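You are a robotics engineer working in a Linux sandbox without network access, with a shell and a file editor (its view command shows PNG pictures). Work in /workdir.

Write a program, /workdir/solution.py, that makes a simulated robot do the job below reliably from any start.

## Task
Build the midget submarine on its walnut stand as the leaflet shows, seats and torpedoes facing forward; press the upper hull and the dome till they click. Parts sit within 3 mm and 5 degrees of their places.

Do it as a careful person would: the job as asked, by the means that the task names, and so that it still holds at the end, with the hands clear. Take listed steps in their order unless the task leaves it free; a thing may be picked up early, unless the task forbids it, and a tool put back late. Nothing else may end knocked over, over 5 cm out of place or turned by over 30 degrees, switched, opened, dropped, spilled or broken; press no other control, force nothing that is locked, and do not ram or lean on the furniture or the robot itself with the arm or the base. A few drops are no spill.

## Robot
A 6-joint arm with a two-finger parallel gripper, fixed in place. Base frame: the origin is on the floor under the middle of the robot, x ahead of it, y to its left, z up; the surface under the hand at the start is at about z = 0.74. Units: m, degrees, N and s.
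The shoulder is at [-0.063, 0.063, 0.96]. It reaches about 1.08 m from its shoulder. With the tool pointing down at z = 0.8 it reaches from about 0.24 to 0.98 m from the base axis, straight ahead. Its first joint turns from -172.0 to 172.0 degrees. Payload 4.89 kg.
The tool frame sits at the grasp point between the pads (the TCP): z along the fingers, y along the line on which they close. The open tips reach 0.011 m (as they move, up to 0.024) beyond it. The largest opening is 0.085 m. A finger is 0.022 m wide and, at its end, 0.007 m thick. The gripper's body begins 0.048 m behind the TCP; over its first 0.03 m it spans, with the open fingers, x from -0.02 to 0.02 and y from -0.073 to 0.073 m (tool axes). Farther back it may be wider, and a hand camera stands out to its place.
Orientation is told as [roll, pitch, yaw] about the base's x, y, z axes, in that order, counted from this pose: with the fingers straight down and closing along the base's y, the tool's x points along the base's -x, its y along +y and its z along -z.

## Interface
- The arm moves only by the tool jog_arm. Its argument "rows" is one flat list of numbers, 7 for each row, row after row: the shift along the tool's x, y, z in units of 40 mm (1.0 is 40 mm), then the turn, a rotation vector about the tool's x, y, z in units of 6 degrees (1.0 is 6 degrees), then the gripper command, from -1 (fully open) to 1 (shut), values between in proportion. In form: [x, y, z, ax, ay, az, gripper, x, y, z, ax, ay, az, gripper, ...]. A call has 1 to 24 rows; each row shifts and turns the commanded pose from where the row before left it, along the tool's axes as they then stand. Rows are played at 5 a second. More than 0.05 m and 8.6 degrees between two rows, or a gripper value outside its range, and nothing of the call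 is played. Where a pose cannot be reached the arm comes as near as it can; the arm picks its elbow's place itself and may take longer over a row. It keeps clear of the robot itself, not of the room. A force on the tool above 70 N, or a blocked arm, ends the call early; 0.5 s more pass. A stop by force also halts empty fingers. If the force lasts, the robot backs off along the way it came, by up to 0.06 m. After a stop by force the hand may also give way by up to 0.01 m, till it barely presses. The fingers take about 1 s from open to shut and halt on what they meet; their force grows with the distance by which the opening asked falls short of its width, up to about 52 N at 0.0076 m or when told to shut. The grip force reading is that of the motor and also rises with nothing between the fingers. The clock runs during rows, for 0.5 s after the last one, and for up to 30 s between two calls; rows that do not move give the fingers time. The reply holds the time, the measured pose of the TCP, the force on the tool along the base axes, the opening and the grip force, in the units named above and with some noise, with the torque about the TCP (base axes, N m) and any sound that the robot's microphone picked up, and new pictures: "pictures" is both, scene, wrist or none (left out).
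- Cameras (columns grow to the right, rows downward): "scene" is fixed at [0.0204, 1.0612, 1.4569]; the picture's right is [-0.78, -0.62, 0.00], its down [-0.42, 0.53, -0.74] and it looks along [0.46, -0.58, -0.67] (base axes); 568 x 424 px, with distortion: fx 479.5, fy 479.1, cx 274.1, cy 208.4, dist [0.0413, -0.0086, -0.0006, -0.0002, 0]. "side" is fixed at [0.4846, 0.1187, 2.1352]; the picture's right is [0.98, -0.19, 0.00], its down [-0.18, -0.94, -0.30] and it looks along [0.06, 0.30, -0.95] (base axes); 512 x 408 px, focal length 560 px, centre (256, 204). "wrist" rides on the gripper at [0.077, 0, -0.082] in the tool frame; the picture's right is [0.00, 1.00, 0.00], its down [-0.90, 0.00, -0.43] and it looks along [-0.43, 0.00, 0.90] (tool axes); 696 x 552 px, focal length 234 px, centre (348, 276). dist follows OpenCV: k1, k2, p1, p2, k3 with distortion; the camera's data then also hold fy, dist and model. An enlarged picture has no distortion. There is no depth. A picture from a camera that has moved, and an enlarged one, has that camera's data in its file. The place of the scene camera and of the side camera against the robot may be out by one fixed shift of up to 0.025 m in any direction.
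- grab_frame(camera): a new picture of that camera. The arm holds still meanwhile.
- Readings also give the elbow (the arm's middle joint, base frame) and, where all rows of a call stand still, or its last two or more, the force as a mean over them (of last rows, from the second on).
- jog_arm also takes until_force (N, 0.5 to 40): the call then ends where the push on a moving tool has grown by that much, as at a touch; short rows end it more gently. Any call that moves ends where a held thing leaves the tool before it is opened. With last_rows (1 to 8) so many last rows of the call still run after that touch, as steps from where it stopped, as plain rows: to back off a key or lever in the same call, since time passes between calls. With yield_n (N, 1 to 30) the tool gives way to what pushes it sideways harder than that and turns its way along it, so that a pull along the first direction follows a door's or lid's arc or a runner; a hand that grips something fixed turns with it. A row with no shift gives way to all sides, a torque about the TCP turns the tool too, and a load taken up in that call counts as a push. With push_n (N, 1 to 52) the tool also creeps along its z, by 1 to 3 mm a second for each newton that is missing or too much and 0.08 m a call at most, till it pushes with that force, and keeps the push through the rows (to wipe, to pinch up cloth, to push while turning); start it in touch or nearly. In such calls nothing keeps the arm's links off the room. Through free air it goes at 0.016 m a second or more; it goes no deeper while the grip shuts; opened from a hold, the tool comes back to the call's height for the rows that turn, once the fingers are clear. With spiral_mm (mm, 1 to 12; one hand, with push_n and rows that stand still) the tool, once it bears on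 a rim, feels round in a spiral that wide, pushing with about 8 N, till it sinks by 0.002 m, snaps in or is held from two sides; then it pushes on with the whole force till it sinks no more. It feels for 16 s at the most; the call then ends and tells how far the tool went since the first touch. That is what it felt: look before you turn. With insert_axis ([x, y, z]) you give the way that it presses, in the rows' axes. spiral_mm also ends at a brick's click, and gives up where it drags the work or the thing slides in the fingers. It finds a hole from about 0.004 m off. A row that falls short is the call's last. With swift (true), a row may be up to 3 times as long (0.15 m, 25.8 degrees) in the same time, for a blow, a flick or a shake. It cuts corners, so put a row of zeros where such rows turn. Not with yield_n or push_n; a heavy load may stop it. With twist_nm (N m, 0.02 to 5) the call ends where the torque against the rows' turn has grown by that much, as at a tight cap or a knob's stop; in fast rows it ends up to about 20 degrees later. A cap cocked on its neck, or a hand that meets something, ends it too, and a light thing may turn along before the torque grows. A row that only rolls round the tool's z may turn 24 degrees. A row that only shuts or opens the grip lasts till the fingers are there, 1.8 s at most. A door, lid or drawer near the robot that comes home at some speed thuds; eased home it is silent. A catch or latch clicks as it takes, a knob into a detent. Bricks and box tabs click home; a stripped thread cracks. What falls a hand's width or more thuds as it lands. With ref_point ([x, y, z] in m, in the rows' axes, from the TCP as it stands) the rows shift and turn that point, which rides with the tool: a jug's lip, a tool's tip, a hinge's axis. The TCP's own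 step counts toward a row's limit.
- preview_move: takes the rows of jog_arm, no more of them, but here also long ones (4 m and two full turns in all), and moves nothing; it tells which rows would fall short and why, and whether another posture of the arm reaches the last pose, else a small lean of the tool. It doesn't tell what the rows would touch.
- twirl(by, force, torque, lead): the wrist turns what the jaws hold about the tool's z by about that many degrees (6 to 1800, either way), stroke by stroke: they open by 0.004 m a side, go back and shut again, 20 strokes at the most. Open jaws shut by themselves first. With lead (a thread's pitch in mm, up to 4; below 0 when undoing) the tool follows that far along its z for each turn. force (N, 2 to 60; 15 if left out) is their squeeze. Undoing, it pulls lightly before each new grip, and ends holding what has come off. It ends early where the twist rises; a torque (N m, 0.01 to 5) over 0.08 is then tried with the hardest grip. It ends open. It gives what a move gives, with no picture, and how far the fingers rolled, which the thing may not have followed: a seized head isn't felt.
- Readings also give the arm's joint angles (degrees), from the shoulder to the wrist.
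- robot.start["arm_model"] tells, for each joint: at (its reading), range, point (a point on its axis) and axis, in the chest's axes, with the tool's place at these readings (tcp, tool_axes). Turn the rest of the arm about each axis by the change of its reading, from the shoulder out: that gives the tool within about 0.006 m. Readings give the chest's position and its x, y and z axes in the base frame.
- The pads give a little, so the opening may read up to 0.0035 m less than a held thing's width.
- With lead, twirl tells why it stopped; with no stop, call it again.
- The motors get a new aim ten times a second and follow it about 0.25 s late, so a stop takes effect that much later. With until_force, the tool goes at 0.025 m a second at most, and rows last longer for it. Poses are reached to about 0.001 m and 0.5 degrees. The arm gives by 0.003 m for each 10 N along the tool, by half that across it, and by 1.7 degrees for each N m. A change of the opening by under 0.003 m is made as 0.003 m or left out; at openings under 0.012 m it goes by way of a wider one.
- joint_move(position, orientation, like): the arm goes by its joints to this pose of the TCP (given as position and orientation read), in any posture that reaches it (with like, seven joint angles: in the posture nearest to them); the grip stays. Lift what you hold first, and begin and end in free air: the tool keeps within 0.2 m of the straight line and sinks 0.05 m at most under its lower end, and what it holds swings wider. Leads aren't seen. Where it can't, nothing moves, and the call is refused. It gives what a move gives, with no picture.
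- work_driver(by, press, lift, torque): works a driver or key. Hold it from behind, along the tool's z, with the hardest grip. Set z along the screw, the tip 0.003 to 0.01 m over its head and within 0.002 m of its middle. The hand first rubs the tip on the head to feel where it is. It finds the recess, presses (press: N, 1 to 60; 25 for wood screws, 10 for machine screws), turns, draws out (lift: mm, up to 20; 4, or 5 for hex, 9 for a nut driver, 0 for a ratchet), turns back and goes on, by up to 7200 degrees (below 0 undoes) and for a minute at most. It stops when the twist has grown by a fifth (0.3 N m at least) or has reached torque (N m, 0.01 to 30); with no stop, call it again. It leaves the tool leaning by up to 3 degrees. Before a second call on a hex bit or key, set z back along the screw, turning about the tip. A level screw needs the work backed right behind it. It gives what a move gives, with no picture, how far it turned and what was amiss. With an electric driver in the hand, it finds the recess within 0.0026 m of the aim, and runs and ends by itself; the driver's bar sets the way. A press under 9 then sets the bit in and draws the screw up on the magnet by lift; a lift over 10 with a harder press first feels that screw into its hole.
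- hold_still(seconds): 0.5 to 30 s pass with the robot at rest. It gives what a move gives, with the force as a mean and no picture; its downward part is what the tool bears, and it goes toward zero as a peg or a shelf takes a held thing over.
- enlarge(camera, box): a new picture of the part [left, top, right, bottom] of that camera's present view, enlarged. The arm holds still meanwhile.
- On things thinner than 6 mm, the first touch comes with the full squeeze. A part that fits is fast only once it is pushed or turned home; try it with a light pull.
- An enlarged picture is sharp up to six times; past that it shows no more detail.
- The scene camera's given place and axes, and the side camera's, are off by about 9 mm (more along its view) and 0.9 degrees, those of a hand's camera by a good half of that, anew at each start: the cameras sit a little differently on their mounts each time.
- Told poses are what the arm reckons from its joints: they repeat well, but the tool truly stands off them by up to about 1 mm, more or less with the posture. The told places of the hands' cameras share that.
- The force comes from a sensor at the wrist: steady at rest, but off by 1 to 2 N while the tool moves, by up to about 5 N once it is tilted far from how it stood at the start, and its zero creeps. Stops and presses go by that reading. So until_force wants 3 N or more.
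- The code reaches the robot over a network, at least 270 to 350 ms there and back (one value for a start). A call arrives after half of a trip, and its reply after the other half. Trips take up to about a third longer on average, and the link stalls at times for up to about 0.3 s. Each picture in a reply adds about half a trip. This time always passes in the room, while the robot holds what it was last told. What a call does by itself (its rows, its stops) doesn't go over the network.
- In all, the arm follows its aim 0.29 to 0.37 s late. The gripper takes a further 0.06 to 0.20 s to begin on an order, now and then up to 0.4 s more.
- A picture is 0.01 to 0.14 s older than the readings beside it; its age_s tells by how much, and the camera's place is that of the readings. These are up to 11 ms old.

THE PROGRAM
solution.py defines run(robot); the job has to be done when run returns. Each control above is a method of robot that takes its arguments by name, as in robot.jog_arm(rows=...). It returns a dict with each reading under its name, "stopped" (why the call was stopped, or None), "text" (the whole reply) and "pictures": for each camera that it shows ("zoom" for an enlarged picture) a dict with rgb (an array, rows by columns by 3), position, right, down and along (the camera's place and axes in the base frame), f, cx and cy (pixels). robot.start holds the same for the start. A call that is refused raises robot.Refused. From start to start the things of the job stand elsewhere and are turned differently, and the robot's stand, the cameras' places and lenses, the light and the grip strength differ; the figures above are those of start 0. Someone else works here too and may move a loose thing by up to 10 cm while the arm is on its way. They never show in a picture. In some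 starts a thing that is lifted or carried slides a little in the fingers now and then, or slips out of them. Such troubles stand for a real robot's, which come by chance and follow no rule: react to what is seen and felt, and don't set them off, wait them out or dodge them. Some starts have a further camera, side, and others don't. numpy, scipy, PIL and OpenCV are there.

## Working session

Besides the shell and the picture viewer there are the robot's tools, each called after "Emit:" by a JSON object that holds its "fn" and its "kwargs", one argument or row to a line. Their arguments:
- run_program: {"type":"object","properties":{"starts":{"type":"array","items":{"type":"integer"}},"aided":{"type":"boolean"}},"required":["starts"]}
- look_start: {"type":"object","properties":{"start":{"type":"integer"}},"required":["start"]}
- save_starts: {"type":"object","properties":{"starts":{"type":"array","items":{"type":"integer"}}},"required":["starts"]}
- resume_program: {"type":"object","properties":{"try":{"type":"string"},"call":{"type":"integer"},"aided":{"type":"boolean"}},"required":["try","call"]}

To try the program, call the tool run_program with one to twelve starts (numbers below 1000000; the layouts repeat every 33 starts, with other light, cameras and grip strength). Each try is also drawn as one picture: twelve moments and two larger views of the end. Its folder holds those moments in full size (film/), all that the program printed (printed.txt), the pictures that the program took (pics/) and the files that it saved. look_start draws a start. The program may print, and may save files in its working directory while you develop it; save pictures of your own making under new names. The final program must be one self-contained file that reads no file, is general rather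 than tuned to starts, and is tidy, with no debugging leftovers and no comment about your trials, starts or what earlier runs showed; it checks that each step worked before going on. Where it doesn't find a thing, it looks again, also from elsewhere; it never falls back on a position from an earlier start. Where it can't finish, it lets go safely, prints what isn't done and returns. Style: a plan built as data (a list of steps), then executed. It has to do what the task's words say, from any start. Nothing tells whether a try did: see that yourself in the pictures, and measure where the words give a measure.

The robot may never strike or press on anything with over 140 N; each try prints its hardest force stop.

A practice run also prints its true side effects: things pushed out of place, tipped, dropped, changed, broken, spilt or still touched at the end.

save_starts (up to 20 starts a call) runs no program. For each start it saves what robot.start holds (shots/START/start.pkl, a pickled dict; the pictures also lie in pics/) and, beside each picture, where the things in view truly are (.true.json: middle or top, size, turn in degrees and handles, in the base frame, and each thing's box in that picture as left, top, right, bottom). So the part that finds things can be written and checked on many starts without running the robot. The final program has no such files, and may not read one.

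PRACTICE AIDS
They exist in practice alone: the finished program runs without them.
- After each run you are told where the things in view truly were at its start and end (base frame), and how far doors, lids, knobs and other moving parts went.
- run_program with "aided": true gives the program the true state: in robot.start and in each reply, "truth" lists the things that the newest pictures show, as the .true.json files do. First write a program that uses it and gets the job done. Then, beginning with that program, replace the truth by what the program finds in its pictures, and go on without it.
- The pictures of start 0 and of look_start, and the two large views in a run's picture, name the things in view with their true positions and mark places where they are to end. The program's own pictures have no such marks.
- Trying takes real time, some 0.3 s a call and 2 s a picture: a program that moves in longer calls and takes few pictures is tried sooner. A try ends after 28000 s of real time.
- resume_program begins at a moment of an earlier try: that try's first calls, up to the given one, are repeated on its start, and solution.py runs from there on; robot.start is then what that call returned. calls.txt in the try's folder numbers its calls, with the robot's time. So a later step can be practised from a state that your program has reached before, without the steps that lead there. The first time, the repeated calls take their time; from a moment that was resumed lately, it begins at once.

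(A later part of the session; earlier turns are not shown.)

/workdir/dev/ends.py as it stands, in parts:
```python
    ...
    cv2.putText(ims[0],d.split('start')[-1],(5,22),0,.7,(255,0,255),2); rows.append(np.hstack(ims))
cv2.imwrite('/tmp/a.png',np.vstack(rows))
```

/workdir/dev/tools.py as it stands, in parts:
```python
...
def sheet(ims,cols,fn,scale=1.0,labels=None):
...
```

View /workdir/runs/033_start5001/film.png

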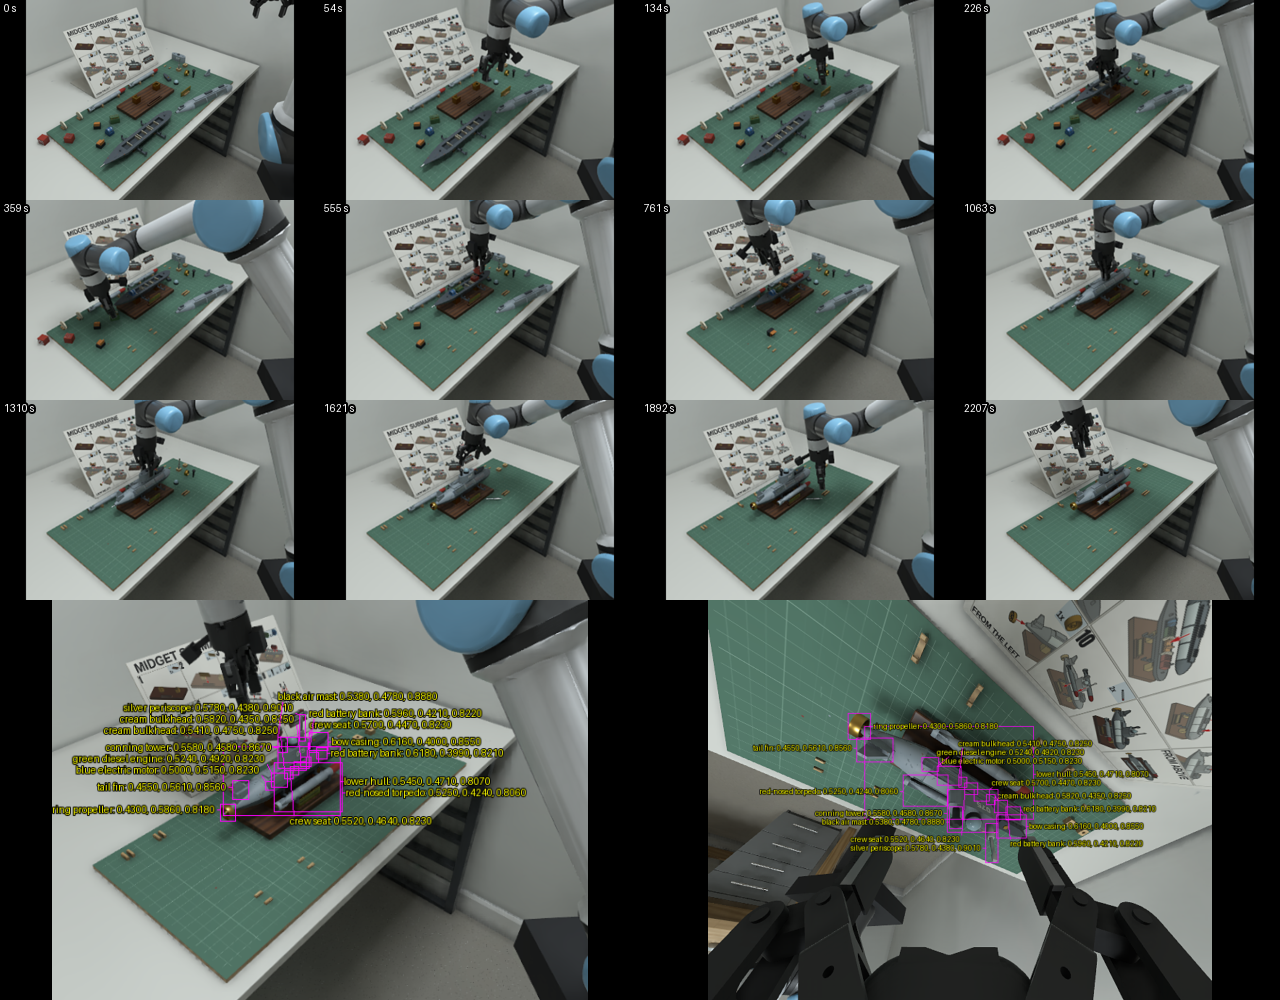

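```bash
cd /workdir; cat src/60_plan.py src/85_hands.py
```

```text
# ---------------------------------------------------------------- the plan

# The pads close along an axis to a width; the patches, drawn midway between them, are where they have to bear.
Grip = namedtuple("Grip", "axis width patches cost")


def grip(axis, x, y, z, cost=0.0):
    """A grip across a box: the pads close along the axis, on the box's two faces."""
    corners = box(x, y, z)
    patch = np.stack(np.meshgrid(*np.linspace(corners.min(0), corners.max(0), 11).T), -1).reshape(-1, 3)
    return Grip(axis, np.ptp(corners @ axis), [patch - np.outer((patch - patch.mean(0)) @ axis, axis)], cost)


def half_turn(axis, through=(0, 0, 0)):
    return about(through, turn(axis, 180))


STAND = Kind("stand", stand, tips=False)
NAMEPLATE = Kind("nameplate", nameplate,
                 [grip(Y, 10, 2.04, (3, 22.5)), grip(X, 35, 1.5, (2.5, 22.5), 3), grip(X, 35, 2, (15, 19), 3),
                  grip(Z, 10, 1, (0, 23.4), 3)], [half_turn(Z)])
LOWER_HULL = Kind("lower hull", lower_hull, [grip(Y, (2, 22), 24, (-12, -3))])
UPPER_HULL = Kind("upper hull", upper_hull, [grip(Y, (-3, 17), 5, (27, 32.5)), grip(Y, (0, 20), 24, (3, 6), 3)])
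MOTOR = Kind("motor", motor,
             [grip(X, 10.55, 6, (14, 25)), grip(Y, 7, 10.55, (18.55, 18.55), 0.5), grip(X, 11.6, 12, (1, 13)),
              grip(Y, 11, 12.6, (1, 13)), grip(Z, 8, 0, (0, 29.1), 1)], [half_turn(Z)])
ENGINE = Kind("engine", engine,
              [grip(Y, 12, 12.6, (1, 22)), grip(X, 17.6, 12, (1, 22), 0.2), grip(Z, 12, 5, (0, 27.4), 1)], [half_turn(Z)])
BATTERY = Kind("battery", battery,
               [grip(Y, 13, 12.6, (1, 24)), grip(X, 13.6, 12, (1, 24), 0.2), grip(Z, 13, 12, (0, 24.5), 1)], [half_turn(Z)])
SEAT = Kind("seat", seat,
            [grip(Y, (-9.5, 8.5), 10.55, (16, 21)), grip(Y, 10, 12.6, (1, 15.5)), grip(X, 10.55, 12, (1, 15.5), 0.2)])
BULKHEAD = Kind("bulkhead", bulkhead,
                [grip(Y, 2, 19.5, (13, 18)), grip(X, 2.15, 12, (2, 28), 1), grip(Z, 1.5, 5, (0, 31.85), 2)], [half_turn(Z)])
FIN = Kind("tail fin", fin,
           [grip(Y, 12, 6.45, (1, 10.5)), grip(X, 14, 6, (1, 10.5), 0.5), grip(Y, (-13, 1), 1.86, (13, 27), 1.5),
            grip(Z, (-13, -4), 1.5, (0, 33.7), 3)])
CASING = Kind("bow casing", casing,
              [grip(Y, (-15, 7), 8.93, (1, 12)), grip(Z, (-15, 7), 8, (0, 12.6), 0.5), grip(X, 30.85, 1.9, (1, 12), 1)])
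TOWER = Kind("conning tower", tower,
             [grip(Y, (-8, 16), 15, (1, 31)), grip(Z, 5, 5, (0, 38), 2), grip(X, (-40.4, 42), 3, (1, 31), 2)])
MAST = Kind("air mast", mast, [grip(Y, 0, 8, (36.3, 39.7)), grip(Y, 0, 4.92, (15, 33))], axle=Z)
PERISCOPE = Kind("periscope", periscope, [grip(Y, 0, 5.48, (16, 34))], axle=Z)
DOME = Kind("dome", dome, [grip(Y, 0, 10.9, (1, 9))], axle=Z)
PROPELLER = Kind("propeller", propeller, [grip(Y, 5.5, 14.9, 0), grip(X, 6, 9, 9, 1)], [half_turn(Z)], axle=X)
TORPEDO = Kind("torpedo", torpedo, [grip(Y, (-3, 17), 9.08, 0)], axle=X)

# The order in which things are looked for: the large and the plainly coloured first.
INVENTORY = (STAND, LOWER_HULL, UPPER_HULL, TORPEDO, TORPEDO, TOWER, BATTERY, BATTERY, MOTOR, ENGINE, SEAT, SEAT,
             NAMEPLATE, PROPELLER, BULKHEAD, BULKHEAD, CASING, FIN, DOME, MAST, PERISCOPE)

# A part goes to its place in the carrier's frame, along a way, for the last so many millimetres in a guide.
# Some have to be rocked home about a point, and some are pressed at a point till they click. The fin and
# the torpedoes are only laid on, since a push so far from the pillars would tip the boat.
Step = namedtuple("Step", "label kind carrier place depth way rock click push", defaults=(-Z, None, None, True))
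PLAN = [
    Step("nameplate", NAMEPLATE, STAND, (0, -13.05, 19.3), 6.4),
    Step("lower hull", LOWER_HULL, STAND, BOAT_PLACE, 8.6, rock=(10, 0, -25.5)),
    Step("motor", MOTOR, LOWER_HULL, (-71, 0, POCKET_FLOOR), 12),
    Step("engine", ENGINE, LOWER_HULL, (-38, 0, POCKET_FLOOR), 12),
    Step("aft battery", BATTERY, LOWER_HULL, (63, 0, POCKET_FLOOR), 12),
    Step("fore battery", BATTERY, LOWER_HULL, (94, 0, POCKET_FLOOR), 12),
    Step("aft seat", SEAT, LOWER_HULL, (2, 0, POCKET_FLOOR), 12),
    Step("fore seat", SEAT, LOWER_HULL, (27, 0, POCKET_FLOOR), 12),
    Step("aft bulkhead", BULKHEAD, LOWER_HULL, (-14.5, 0, POCKET_FLOOR), 12),
    Step("fore bulkhead", BULKHEAD, LOWER_HULL, (43.5, 0, POCKET_FLOOR), 12),
    Step("upper hull", UPPER_HULL, LOWER_HULL, (0, 0, 0), 20, click=(12, 0, 33.8)),
    Step("tail fin", FIN, UPPER_HULL, (-135, 0, 18), 7, push=False),
    Step("bow casing", CASING, UPPER_HULL, (92.9, 0, 26.8), 7),
    Step("conning tower", TOWER, UPPER_HULL, (12, 0, 26.8), 7),
    Step("air mast", MAST, TOWER, (-28, 0, 17.95), 13.9),
    Step("periscope", PERISCOPE, TOWER, (28, 0, 17.95), 13.9),
    Step("dome", DOME, TOWER, (0, 0, 31.85), 6.2, click=(0, 0, 20.85)),
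    Step("propeller", PROPELLER, LOWER_HULL, (-171, 0, -2.1), 15, way=X),
    Step("port torpedo", TORPEDO, LOWER_HULL, (10, CRADLE_Y, -15.3), 10, push=False),
    Step("starboard torpedo", TORPEDO, LOWER_HULL, (10, -CRADLE_Y, -15.3), 10, push=False),
]


# ---------------------------------------------------------------- taking and placing

SQUEEZE = 8.0
TOUCH, LIGHT_TOUCH = 5.0, 3.8
PULL, WEDGE_FORCE, CLICK_FORCE = 8.0, 28.0, 56.0
TRIES = [0.55 * np.sqrt(k) * np.array([np.cos(2.4 * k), np.sin(2.4 * k), 0]) for k in range(12)]
# The cradle arms clasp the pillars without any play. So the arms of one side go down beside the pillars
# and bear on them while the others are lowered: (across, up, roll in degrees) from the first touch.
ROCKING = ((-1, 2.4, 2), (-1, -1.3, 2), (3, -1.3, 2), (3, -2.6, 2), (3, -2.6, -1), (0, -2.6, 0))


class Fitter:
    """Takes parts and puts them in their places."""

    def __init__(self, scout):
        self.scout, self.pilot, self.bench, self.arm = scout, scout.pilot, scout.bench, scout.arm

    def take(self, thing, plan):
        arm, back, makeshift = self.arm, shift(0, 0, -HOVER), plan.goal is None
        thing.pose = plan.source
        arm.set_opening(plan.opening)
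        self.pilot.travel(thing.pose @ plan.hold @ back)
        with contextlib.suppress(*[Trouble] * makeshift):
            self.scout.sight(thing, padded(thing.points, 10))
        tool = thing.pose @ plan.hold
        arm.settle(tool @ back, tool[:3, 2], np.zeros((1, 3)), min(0.9, (plan.opening - plan.width) / 6))
        if arm.feel(tool, TOUCH, 5):
            raise Trouble("the fingers met something on their way")
        arm.set_opening(0 if makeshift else plan.width - SQUEEZE)
        if not min(plan.width - 2.5, 2.5 if makeshift else 99) < arm.opening < plan.width + 1.5:
            raise Trouble("the fingers did not close on it")
        off = inverse(tool) @ arm.pose
        self.bench.things.remove(thing)
        arm.load, arm.hold = thing, plan.hold @ shift(off[0, 3], 0, off[2, 3]) @ frame(spin(spin_vector(off) * Y))
        if arm.feel(self.lift_off([Z, -tool[:3, 2]] if makeshift else [Z]), PULL, 4):
            self.let_go(plan.opening)
            raise Trouble("it is stuck")

    def lift_off(self, ways):
        """A pose up to a finger's length along one of the ways, where the hand and its load have the most room."""
        poses = np.array([shift(way * length) @ self.arm.aim for way in ways for length in range(6, 29, 2)])
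        gaps = self.pilot.gaps(poses, 8).reshape(len(ways), -1)
        worth = gaps.round() + 3 * np.minimum.accumulate(np.minimum(gaps + 1, 0), 1)
        return poses[np.argmax(worth + np.linspace(0, 0.5, gaps.shape[1]))]

    def carry_aside(self, thing, plan):
        self.take(thing, plan)
        if plan.goal is None:
            self.put_back()
        else:
            self.set_down(plan.goal, plan.release)

    def stand_off(self, tool, way, least):
        """How far back along the way the hand and its load are clear of everything."""
        distances = least + np.arange(0, 60, 3.0)
        poses = np.array([shift(-way * distance) @ tool for distance in distances])
        return distances[np.argmax(np.minimum(self.pilot.gaps(poses, 8), 7.5) + 99 * self.arm.linkage.reaches(poses, 2))]

    def insert(self, step, carrier, local):
        """Feels the load into its place, from a little to one side whenever it lands on the rim.

        A load that twice stops at the same depth in its guide is home, too: it has slid in the fingers.
        """
        arm, corners, stops = self.arm, self.arm.load.kind.outermost, []
        way = carrier.pose[:3, :3] @ step.way
        ahead = corners @ local[:3, :3].T @ step.way
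        leading = corners[ahead > ahead.max() - step.depth - 0.5]
        back = shift(-way * self.stand_off(carrier.pose @ local @ arm.hold, way, step.depth + 7))
        self.pilot.travel(back @ carrier.pose @ local @ arm.hold)
        for k, offset in enumerate(TRIES):
            if k % 3 == 0:
                if self.scout.sight_load(k / len(TRIES)):
                    self.check_hold(carrier.pose @ local, way)
                self.scout.sight(carrier, padded(carry(carrier.pose @ local, corners), 25))
            tool = shift(carry(swing(Z, way), offset)) @ carrier.pose @ local @ arm.hold
            arm.settle(back @ tool, way, carry(inverse(arm.hold), 0.6 * leading + 0.4 * leading.mean(0)),
                       0.35 + np.ptp(leading, axis=0).max() / 1200)
            short = self.seat(step, tool, way)
            if short < (5 if step.click else 2) or any(abs(short - stop) < 0.8 for stop in stops):
                return
            stops += [short] * int(short < min(step.depth - 2.5, 7) and not step.rock)
            if arm.feel(back @ tool, PULL, 4):
                return
        raise Trouble("it does not go into its place")

    def seat(self, step, tool, way):
        """Lowers the load and, if it has entered its guide, pushes it home; returns by how much it stays short."""
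        def short(pose):
            return (tool - pose)[:3, 3] @ way

        arm, free = self.arm, self.arm.force
        arm.feel(shift(way * (4 if step.push else -0.5)) @ tool, TOUCH if step.push else LIGHT_TOUCH, 1.5)
        if short(arm.pose) > step.depth - 2.5 or not step.push:
            return short(arm.pose)
        for side in SIDES * 2 if step.rock else ():
            top = short(arm.pose)
            self.rock(step.rock, side)
            if short(arm.press(way, 12, free, 3)) < max(top - 0.6, 1):
                arm.press(way, WEDGE_FORCE, free, 3)
                return 0.0
        return short(arm.press(way, 9, free, short(arm.pose) + 1.5))

    def rock(self, pivot, side):
        arm, poses = self.arm, [self.arm.aim]
        for across, up, roll in ROCKING:
            goal = arm.load_pose @ shift(0, side * across, up) @ about(pivot, turn(X, side * roll)) @ arm.hold
            poses += arm.line(poses[-1], goal, 0.7, 0.5) + [goal]
        arm.play(poses[1:], rest=1)

    def point_at(self, *spots):
        """Brings the shut fingers over the easiest of some spots; returns the tool's pose that touches it."""
        arm, over = self.arm, shift(0, 0, 12)
        tools = np.array([spot @ turn(Z, yaw) @ frame(DOWN) @ shift(0, 0, -tip_depth(0))
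                          for spot in spots for yaw in (0, 90, 180, 270)])
        joints = arm.linkage.solve(np.r_[[arm.pose], tools])[0]
        room = np.minimum(self.pilot.gaps(over @ tools, 10, 2), self.pilot.gaps(shift(0, 0, 4) @ tools, 10, 2) + 6)
        tool = tools[np.argmax(room + 99 * arm.linkage.reaches(over @ tools) - np.abs(joints[1:] - joints[0]).max(1) / 400)]
        self.pilot.travel(self.pilot.raised(tool, self.bench.top() + 15))
        arm.set_opening(0)
        self.pilot.travel(over @ tool)
        arm.settle(over @ tool, -Z, np.zeros((1, 3)), 0.6)
        return tool

    def click(self, spot):
        """Presses down at a spot till it clicks."""
        arm, tool = self.arm, self.point_at(spot)
        free = arm.force
        if arm.feel(shift(0, 0, -8) @ tool, TOUCH, 1.5):
            arm.press(-Z, CLICK_FORCE, free, 8)
        arm.move(shift(0, 0, 25) @ arm.aim, step=12)

    def right(self, hull):
        """Brings a boat that heels over back onto an even keel, by a push on its higher cradle or torpedo."""
        arm, rise = self.arm, hull.pose[2, 1]
        side = np.sign(rise)
        laden = any(side * carry(inverse(hull.pose), rider.middle)[1] > 40 for rider in hull.riders)
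        x, y, radius = (10, CRADLE_Y, 9.08) if laden else (60, CRADLE_Y + 11, 1.5)
        axle = hull.pose @ shift(x, side * y, -15.3)
        tool = self.point_at(*(axle @ turn(X, -side * lean) @ shift(0, 0, radius) for lean in (10, 15, 22)))
        arm.feel(shift(0, 0, -(y + 6) * abs(rise)) @ tool, 20, 1)
        arm.move(arm.aim @ shift(0, 0, -20), step=10)

    def rate_hold(self, poses, way=-Z):
        """What it would cost to set the load into each pose, held as it is."""
        arm = self.arm
        holds = Holds(*map(np.array, ([arm.hold], [arm.opening], [-1.0], [-1.0], [0.0], [0.0])))
        return rate_holds(self.bench, arm.linkage, arm.load, holds, poses, RELEASE, way).cost[:, 0]

    def check_hold(self, goal, way):
        if self.rate_hold(goal[None], way)[0] == np.inf:
            raise Trouble("it has slid too far in the fingers")

    def set_down(self, goal, opening):
        arm, above = self.arm, shift(0, 0, 20)
        self.pilot.travel(above @ goal @ arm.hold)
        with contextlib.suppress(Trouble):
            self.scout.sight_load()
        if not arm.feel(shift(0, 0, -6) @ goal @ arm.hold, LIGHT_TOUCH, 2):
            arm.feel(shift(0, 0, -25) @ arm.aim, LIGHT_TOUCH, 2)
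        self.let_go(opening)

    def put_back(self):
        """Lays the load on a free spot or where it was taken from, or else straight down."""
        arm, load, opening = self.arm, self.arm.load, self.arm.opening + 6
        places = lay_bys(self.bench, load, steady_downs(load.kind)) + lay_bys(self.bench, load, [-arm.load_pose[2, :3]])
        costs = [np.minimum(self.rate_hold(poses), 99) + 0.3 * k for k, poses in enumerate(places)]
        places, costs = places + [load.pose[None]], costs + [np.array([20])]
        for k in np.argsort([cost.min() for cost in costs]):
            with contextlib.suppress(Trouble):
                if arm.load:
                    self.set_down(places[k][costs[k].argmin()], opening)
        if arm.load:
            arm.feel(shift(0, 0, -400) @ arm.aim, LIGHT_TOUCH, 5)
            self.let_go(opening)

    def let_go(self, opening):
        arm, thing = self.arm, self.arm.load
        thing.pose, arm.load = arm.load_pose, None
        self.bench.things.append(thing)
        arm.set_opening(opening)
        backs = along_z(np.tile(arm.aim, (9, 1, 1)), -np.linspace(HOVER, 0, 9))
        arm.move(backs[np.argmax(np.r_[arm.linkage.reaches(backs[:-1], 2), True])], step=8)

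    def withdraw(self):
        """Empties the hand and takes it out from among the things."""
        arm = self.arm
        if arm.load:
            self.put_back()
        elif self.pilot.gaps(arm.pose[None], 10)[0] < 10:
            arm.set_opening(max(arm.asked, arm.opening + 5))
            arm.feel(arm.aim @ shift(0, 0, -HOVER), 15, 5)
```

```bash
cd /workdir; cat src/90_build.py; sed -n 360,372p solution.py
```

```text
# ---------------------------------------------------------------- carrying out the plan

TRIES_PER_STEP = 12
TOLERANCE = (2.4, 4.0)
MOST_HEEL = 1.5
SNAGS = (Trouble, ValueError, IndexError, cv2.error)


class Builder:
    """Works through the steps of the plan."""

    def __init__(self, scout):
        self.scout, self.fitter, self.bench, self.arm = scout, Fitter(scout), scout.bench, scout.arm
        self.done, self.clicks_before, self.tries = {}, {}, Counter()
        self.surveyed, self.focus = False, None

    def left(self):
        return [step for step in PLAN if step.label not in self.done]

    def silent(self, step):
        """Whether the step's click is still to be heard."""
        return bool(step.click) and self.arm.clicks == self.clicks_before.setdefault(step.label, self.arm.clicks)

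    def flaws(self):
        """What is amiss with the finished boat."""
        hull = self.done[LOWER_HULL.name]
        seated = LOWER_HULL.same(hull.pose, hull.carrier.pose @ shift(BOAT_PLACE), 3, 5)
        return [f"the click of the {step.label}" for step in PLAN if self.silent(step)] + ["the boat's seating"] * (not seated)

    def build(self):
        """Goes on till the plan is done and reviewed, or one step has failed too often; returns what is not done."""
        while True:
            step = next(iter(self.left()), None)
            label = step.label if step else "last look"
            self.tries[label] += 1
            if self.tries[label] > TRIES_PER_STEP:
                return [step.label for step in self.left()] or [label]
            try:
                if not self.surveyed:
                    self.fitter.withdraw()
                    self.scout.take_stock(self.focus)
                if not self.surveyed or not step or step.kind is UPPER_HULL:
                    self.review()
                self.surveyed = True
                if not step:
                    return self.flaws()
                self.advance(step)
            except SNAGS as snag:
                print(f"{label}: {snag}")
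                self.surveyed, self.focus = False, np.r_[self.arm.pose[:2, 3], self.bench.mat[2, 3] + 20]

    def advance(self, step):
        """Carries the step's part once: to its place or, if it has to be turned over, to a spot on the mat."""
        bench, fitter = self.bench, self.fitter
        carrier = bench.one(step.carrier)
        loose = [thing for thing in bench.things if thing.kind is step.kind and not thing.carrier]
        if not carrier or not loose:
            raise Trouble(f"the {(step.kind if carrier else step.carrier).name} is not in sight")
        place = carrier.pose @ shift(step.place)
        if step.kind is LOWER_HULL:
            self.make_room(Thing(LOWER_HULL, place))
        part = min(loose, key=lambda thing: apart(thing.pose, place)[0])
        if not step.kind.same(part.pose, place, 6, 10) or not self.check(step, part, carrier):
            self.scout.examine(part)
            self.clicks_before[step.label] = self.arm.clicks
            goals = np.array([goal for twin in step.kind.twins for goal in variants(step.kind, place @ twin, 2.5)])
            whim = 0.5 * max(self.tries[step.label] - 3, 0)
            plan = plan_carry(bench, self.arm.linkage, part, goals, place[:3, :3] @ step.way, whim)
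            if not plan.final:
                return fitter.carry_aside(part, plan)
            fitter.take(part, plan)
            fitter.insert(step, carrier, inverse(carrier.pose) @ plan.goal)
            fitter.let_go(plan.release)
        if self.silent(step):
            fitter.click(carrier.pose @ shift(step.place) @ shift(step.click))
            self.tries[step.label, "press"] += 1
        if not self.check(step, part, carrier):
            raise Trouble("it does not sit in its place")
        if self.silent(step) and self.tries[step.label, "press"] < 3:
            raise Trouble("it has not clicked")
        part.carrier, self.done[step.label] = carrier, part
        carrier.riders.append(part)

    def make_room(self, hull):
        """Carries the loose parts aside that would be hard to get at under the hull."""
        def cost(part):
            return rate_holds(bench, linkage, part, holds_of(part.kind), np.array(variants(part.kind, part.pose)), PICK).cost.min()

        bench, linkage = self.bench, self.arm.linkage
        for part in [thing for thing in bench.things if thing.kind.small and not thing.carrier]:
            if LOWER_HULL.shape.clearance(carry(inverse(hull.pose), part.points), 70).min() < 70:
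                bench.things.append(hull)
                hampered = cost(part)
                bench.things.remove(hull)
                if hampered > cost(part) + 1.2:
                    self.scout.examine(part)
                    spots = lay_bys(bench, part, [-part.pose[2, :3], *steady_downs(part.kind)])
                    goals = spots[self.tries[LOWER_HULL.name] % len(spots) - 1]
                    self.fitter.carry_aside(part, plan_carry(bench, linkage, part, goals, -Z))

    def sits(self, step, part, carrier, views):
        """Whether the views show the part in its place."""
        place = carrier.pose @ shift(step.place)
        found = self.scout.confirm(part, place, views)
        if found.support > 0.4 and found.length > 25:
            part.move(found.pose)
            return step.kind.same(part.pose, place, *TOLERANCE)
        return False

    def check(self, step, part, carrier):
        """Whether a close look shows the part in its place."""
        views = self.scout.close_ups(padded(part.points, 8), 2, *part.family)
        self.scout.align(carrier, views)
        return self.sits(step, part, carrier, views)

    def review(self):
        """Looks over all that is mounted: rights the boat, and takes up anew what has left its place."""
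        scout, stand, hull = self.scout, self.bench.one(STAND), self.done.get(LOWER_HULL.name)
        if not hull:
            return
        for _ in range(4):
            views = scout.close_ups(np.concatenate([thing.points for thing in stand.family]), 4, *stand.family)
            hull.move(scout.measure(hull, views).pose)
            if abs(90 - angle(hull.pose[:3, 1], Z)) < MOST_HEEL or self.tries["righting"] > 5:
                break
            self.tries["righting"] += 1
            self.fitter.right(hull)
        shut_in = [step.label for step in PLAN if step.place[2] == POCKET_FLOOR and UPPER_HULL.name in self.done]
        for step in PLAN:
            part = self.done.get(step.label)
            if part and step.kind not in (LOWER_HULL, UPPER_HULL) and step.label not in shut_in:
                pose = part.pose
                in_place = self.sits(step, part, part.carrier, views)
                part.move(pose)
                if not in_place and not self.check(step, part, part.carrier):
                    self.undo(part)
                    raise Trouble(f"the {step.label} has left its place")

    def undo(self, part):
        """Counts a part, and all that was mounted on it, as loose again."""
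        part.carrier.riders.remove(part)
        for thing in part.family:
            self.done = {label: other for label, other in self.done.items() if other is not thing}
            thing.carrier, thing.riders = None, []

    def retire(self):
        """Lets go of whatever is held and raises the hand clear of the work."""
        with contextlib.suppress(*SNAGS):
            self.fitter.withdraw()
            pilot = self.scout.pilot
            pilot.travel(pilot.raised(self.arm.pose, self.bench.mat[2, 3] + 230))


def run(robot):
    arm = Arm(robot)
    camera = Camera(arm)
    try:
        bench = Bench(find_mat(arm, camera))
    except Trouble as trouble:
        print(f"Nothing is done: {trouble}.")
        return
    builder = Builder(Scout(camera, Pilot(arm, bench)))
    left = builder.build()
    builder.retire()
    print(f"Not done: {', '.join(left)}." if left else "The submarine is built.")
    yield Solid(lathe(Z, [(0, 2.3), (1, 2.85), (13.9, 2.85)], sides=16), "black")
    yield Solid(rod(Z, (13.9, 36), 4.92), "black")
    yield Solid(lathe(Z, [(36, 8), (40, 8), (44, 4)]), "black")


def periscope():
    yield Solid(lathe(Z, [(0, 2.3), (1, 2.85), (13.9, 2.85)], sides=16), "steel")
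    yield Solid(lathe(Z, [(13.9, 5.48), (34.5, 5.48), (36, 4.55)]), "steel")
    yield Solid(rod(Z, (36, 62), 2.48, sides=16), "steel")
    yield Solid(lathe(Z, [(62, 3.6), (68.5, 3.6), (70, 2.6)], sides=16), "steel")


def dome():
```

```bash
cd /workdir; awk '$2>1290 && $2<1625' runs/033_start5001/calls.txt | awk '{printf "%s:%s:%s ", $1,$2,substr($4,1,3)}' | fold -w 220; echo; ls runs/033_start5001/pics | grep png | wc -l;  ls runs/033_start5001/pics | grep png | tail -3; cat > dev/sheet.py <<'E'
"""contact sheet: sheet.py rundir first last scale cols [step]"""
import sys,glob,cv2,numpy as np
d,a,b,s,c=sys.argv[1],int(sys.argv[2]),int(sys.argv[3]),float(sys.argv[4]),int(sys.argv[5]); st=int(sys.argv[6]) if len(sys.argv)>6 else 1
num=lambda f:int(f.split('/')[-1].split('_')[0])
fs=[f for f in sorted(glob.glob(f'/workdir/runs/{d}/pics/*.png'),key=num) if a<=num(f)<=b][::st]
ims=[]
for f in fs:
    im=cv2.resize(cv2.imread(f),(int(696*s),int(552*s)),interpolation=cv2.INTER_AREA); cv2.putText(im,str(num(f)),(4,16),0,.5,(255,0,255),2); ims.append(im)
while len(ims)%c: ims.append(ims[0]*0)
cv2.imwrite('/tmp/a.png',np.vstack([np.hstack(ims[i:i+c]) for i in range(0,len(ims),c)])); print(len(fs))
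E
```

```text
541:1290.7:jog 542:1291.1:enl 543:1292.1:enl 544:1294.1:jog 545:1297.0:jog 546:1298.9:jog 547:1300.8:jog 548:1303.6:jog 549:1305.5:jog 550:1307.4:jog 551:1310.4:jog 552:1312.3:jog 553:1312.7:enl 554:1313.7:enl 555:1315.7
:jog 556:1318.8:jog 557:1320.7:jog 558:1322.6:jog 559:1325.6:jog 560:1327.5:jog 561:1329.3:jog 562:1333.0:jog 563:1334.9:jog 564:1336.6:jog 565:1338.2:jog 566:1339.9:jog 567:1341.6:jog 568:1343.2:jog 569:1345.3:jog 570:1
348.6:jog 571:1349.0:enl 572:1353.6:jog 573:1354.0:enl 574:1358.1:jog 575:1358.5:enl 576:1362.8:jog 577:1363.2:enl 578:1368.6:jog 579:1374.3:jog 580:1374.7:enl 581:1377.6:jog 582:1379.4:jog 583:1382.1:jog 584:1386.7:jog 
585:1387.1:enl 586:1388.1:enl 587:1390.2:jog 588:1392.0:jog 589:1396.9:jog 590:1398.8:jog 591:1400.4:jog 592:1402.1:jog 593:1403.7:jog 594:1405.4:jog 595:1407.5:jog 596:1411.3:jog 597:1411.7:enl 598:1416.5:jog 599:1416.9
:enl 600:1420.8:jog 601:1421.2:enl 602:1425.5:jog 603:1425.9:enl 604:1430.7:jog 605:1434.2:jog 606:1434.7:enl 607:1436.7:jog 608:1439.4:jog 609:1441.2:jog 610:1443.9:jog 611:1448.3:jog 612:1448.7:enl 613:1449.6:enl 614:1
451.6:jog 615:1456.5:jog 616:1458.4:jog 617:1460.0:jog 618:1461.7:jog 619:1463.3:jog 620:1465.4:jog 621:1467.9:jog 622:1471.7:jog 623:1472.1:enl 624:1476.7:jog 625:1477.1:enl 626:1480.5:jog 627:1480.9:enl 628:1484.6:jog 
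629:1485.0:enl 630:1491.0:jog 631:1495.1:jog 632:1495.5:enl 633:1498.3:jog 634:1501.1:jog 635:1503.8:jog 636:1508.2:jog 637:1508.5:enl 638:1509.5:enl 639:1511.6:jog 640:1513.4:jog 641:1519.3:jog 642:1522.0:jog 643:1523.9
:jog 644:1525.5:jog 645:1527.2:jog 646:1528.8:jog 647:1530.7:jog 648:1532.8:jog 649:1535.3:jog 650:1539.0:jog 651:1539.4:enl 652:1543.7:jog 653:1544.1:enl 654:1549.1:jog 655:1549.5:enl 656:1553.8:jog 657:1554.2:enl 658:1
561.7:jog 659:1567.6:jog 660:1570.0:jog 661:1570.4:enl 662:1573.3:jog 663:1575.9:jog 664:1578.5:jog 665:1584.7:jog 666:1587.4:jog 667:1587.7:enl 668:1589.1:enl 669:1591.1:jog 670:1596.4:jog 671:1598.0:jog 672:1599.7:jog 
673:1601.8:jog 674:1605.1:jog 675:1605.5:enl 676:1609.6:jog 677:1610.0:enl 678:1614.2:jog 679:1614.7:enl 680:1620.9:jog 681:1622.1:jog 682:1622.5:enl 
323
972_zoom.png
975_zoom.png
977_zoom.png
```

```bash
cd /workdir; ls runs/033_start5001/pics | grep png | sed 's/_zoom.png//' | sort -n | tr '\n' ' ' | cut -c 500-1100; python dev/sheet.py 033_start5001 560 730 0.36 8
```

```text
8 359 361 362 364 365 367 369 371 374 376 378 380 382 384 386 388 392 398 399 412 414 416 418 421 426 427 439 441 443 445 448 454 455 466 468 470 472 476 478 480 482 485 490 491 516 518 520 523 527 533 534 541 543 546 548 551 556 557 567 569 571 573 577 582 583 595 596 607 608 625 627 629 631 634 640 641 652 654 656 658 661 667 668 679 681 683 685 688 693 694 708 710 712 714 718 724 725 732 734 736 740 743 748 749 756 758 760 762 765 770 771 781 783 785 787 790 792 794 796 798 800 803 805 806 808 809 811 813 815 816 818 819 821 822 824 825 827 828 830 831 833 834 836 838 841 843 845 848 851 853
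39
```

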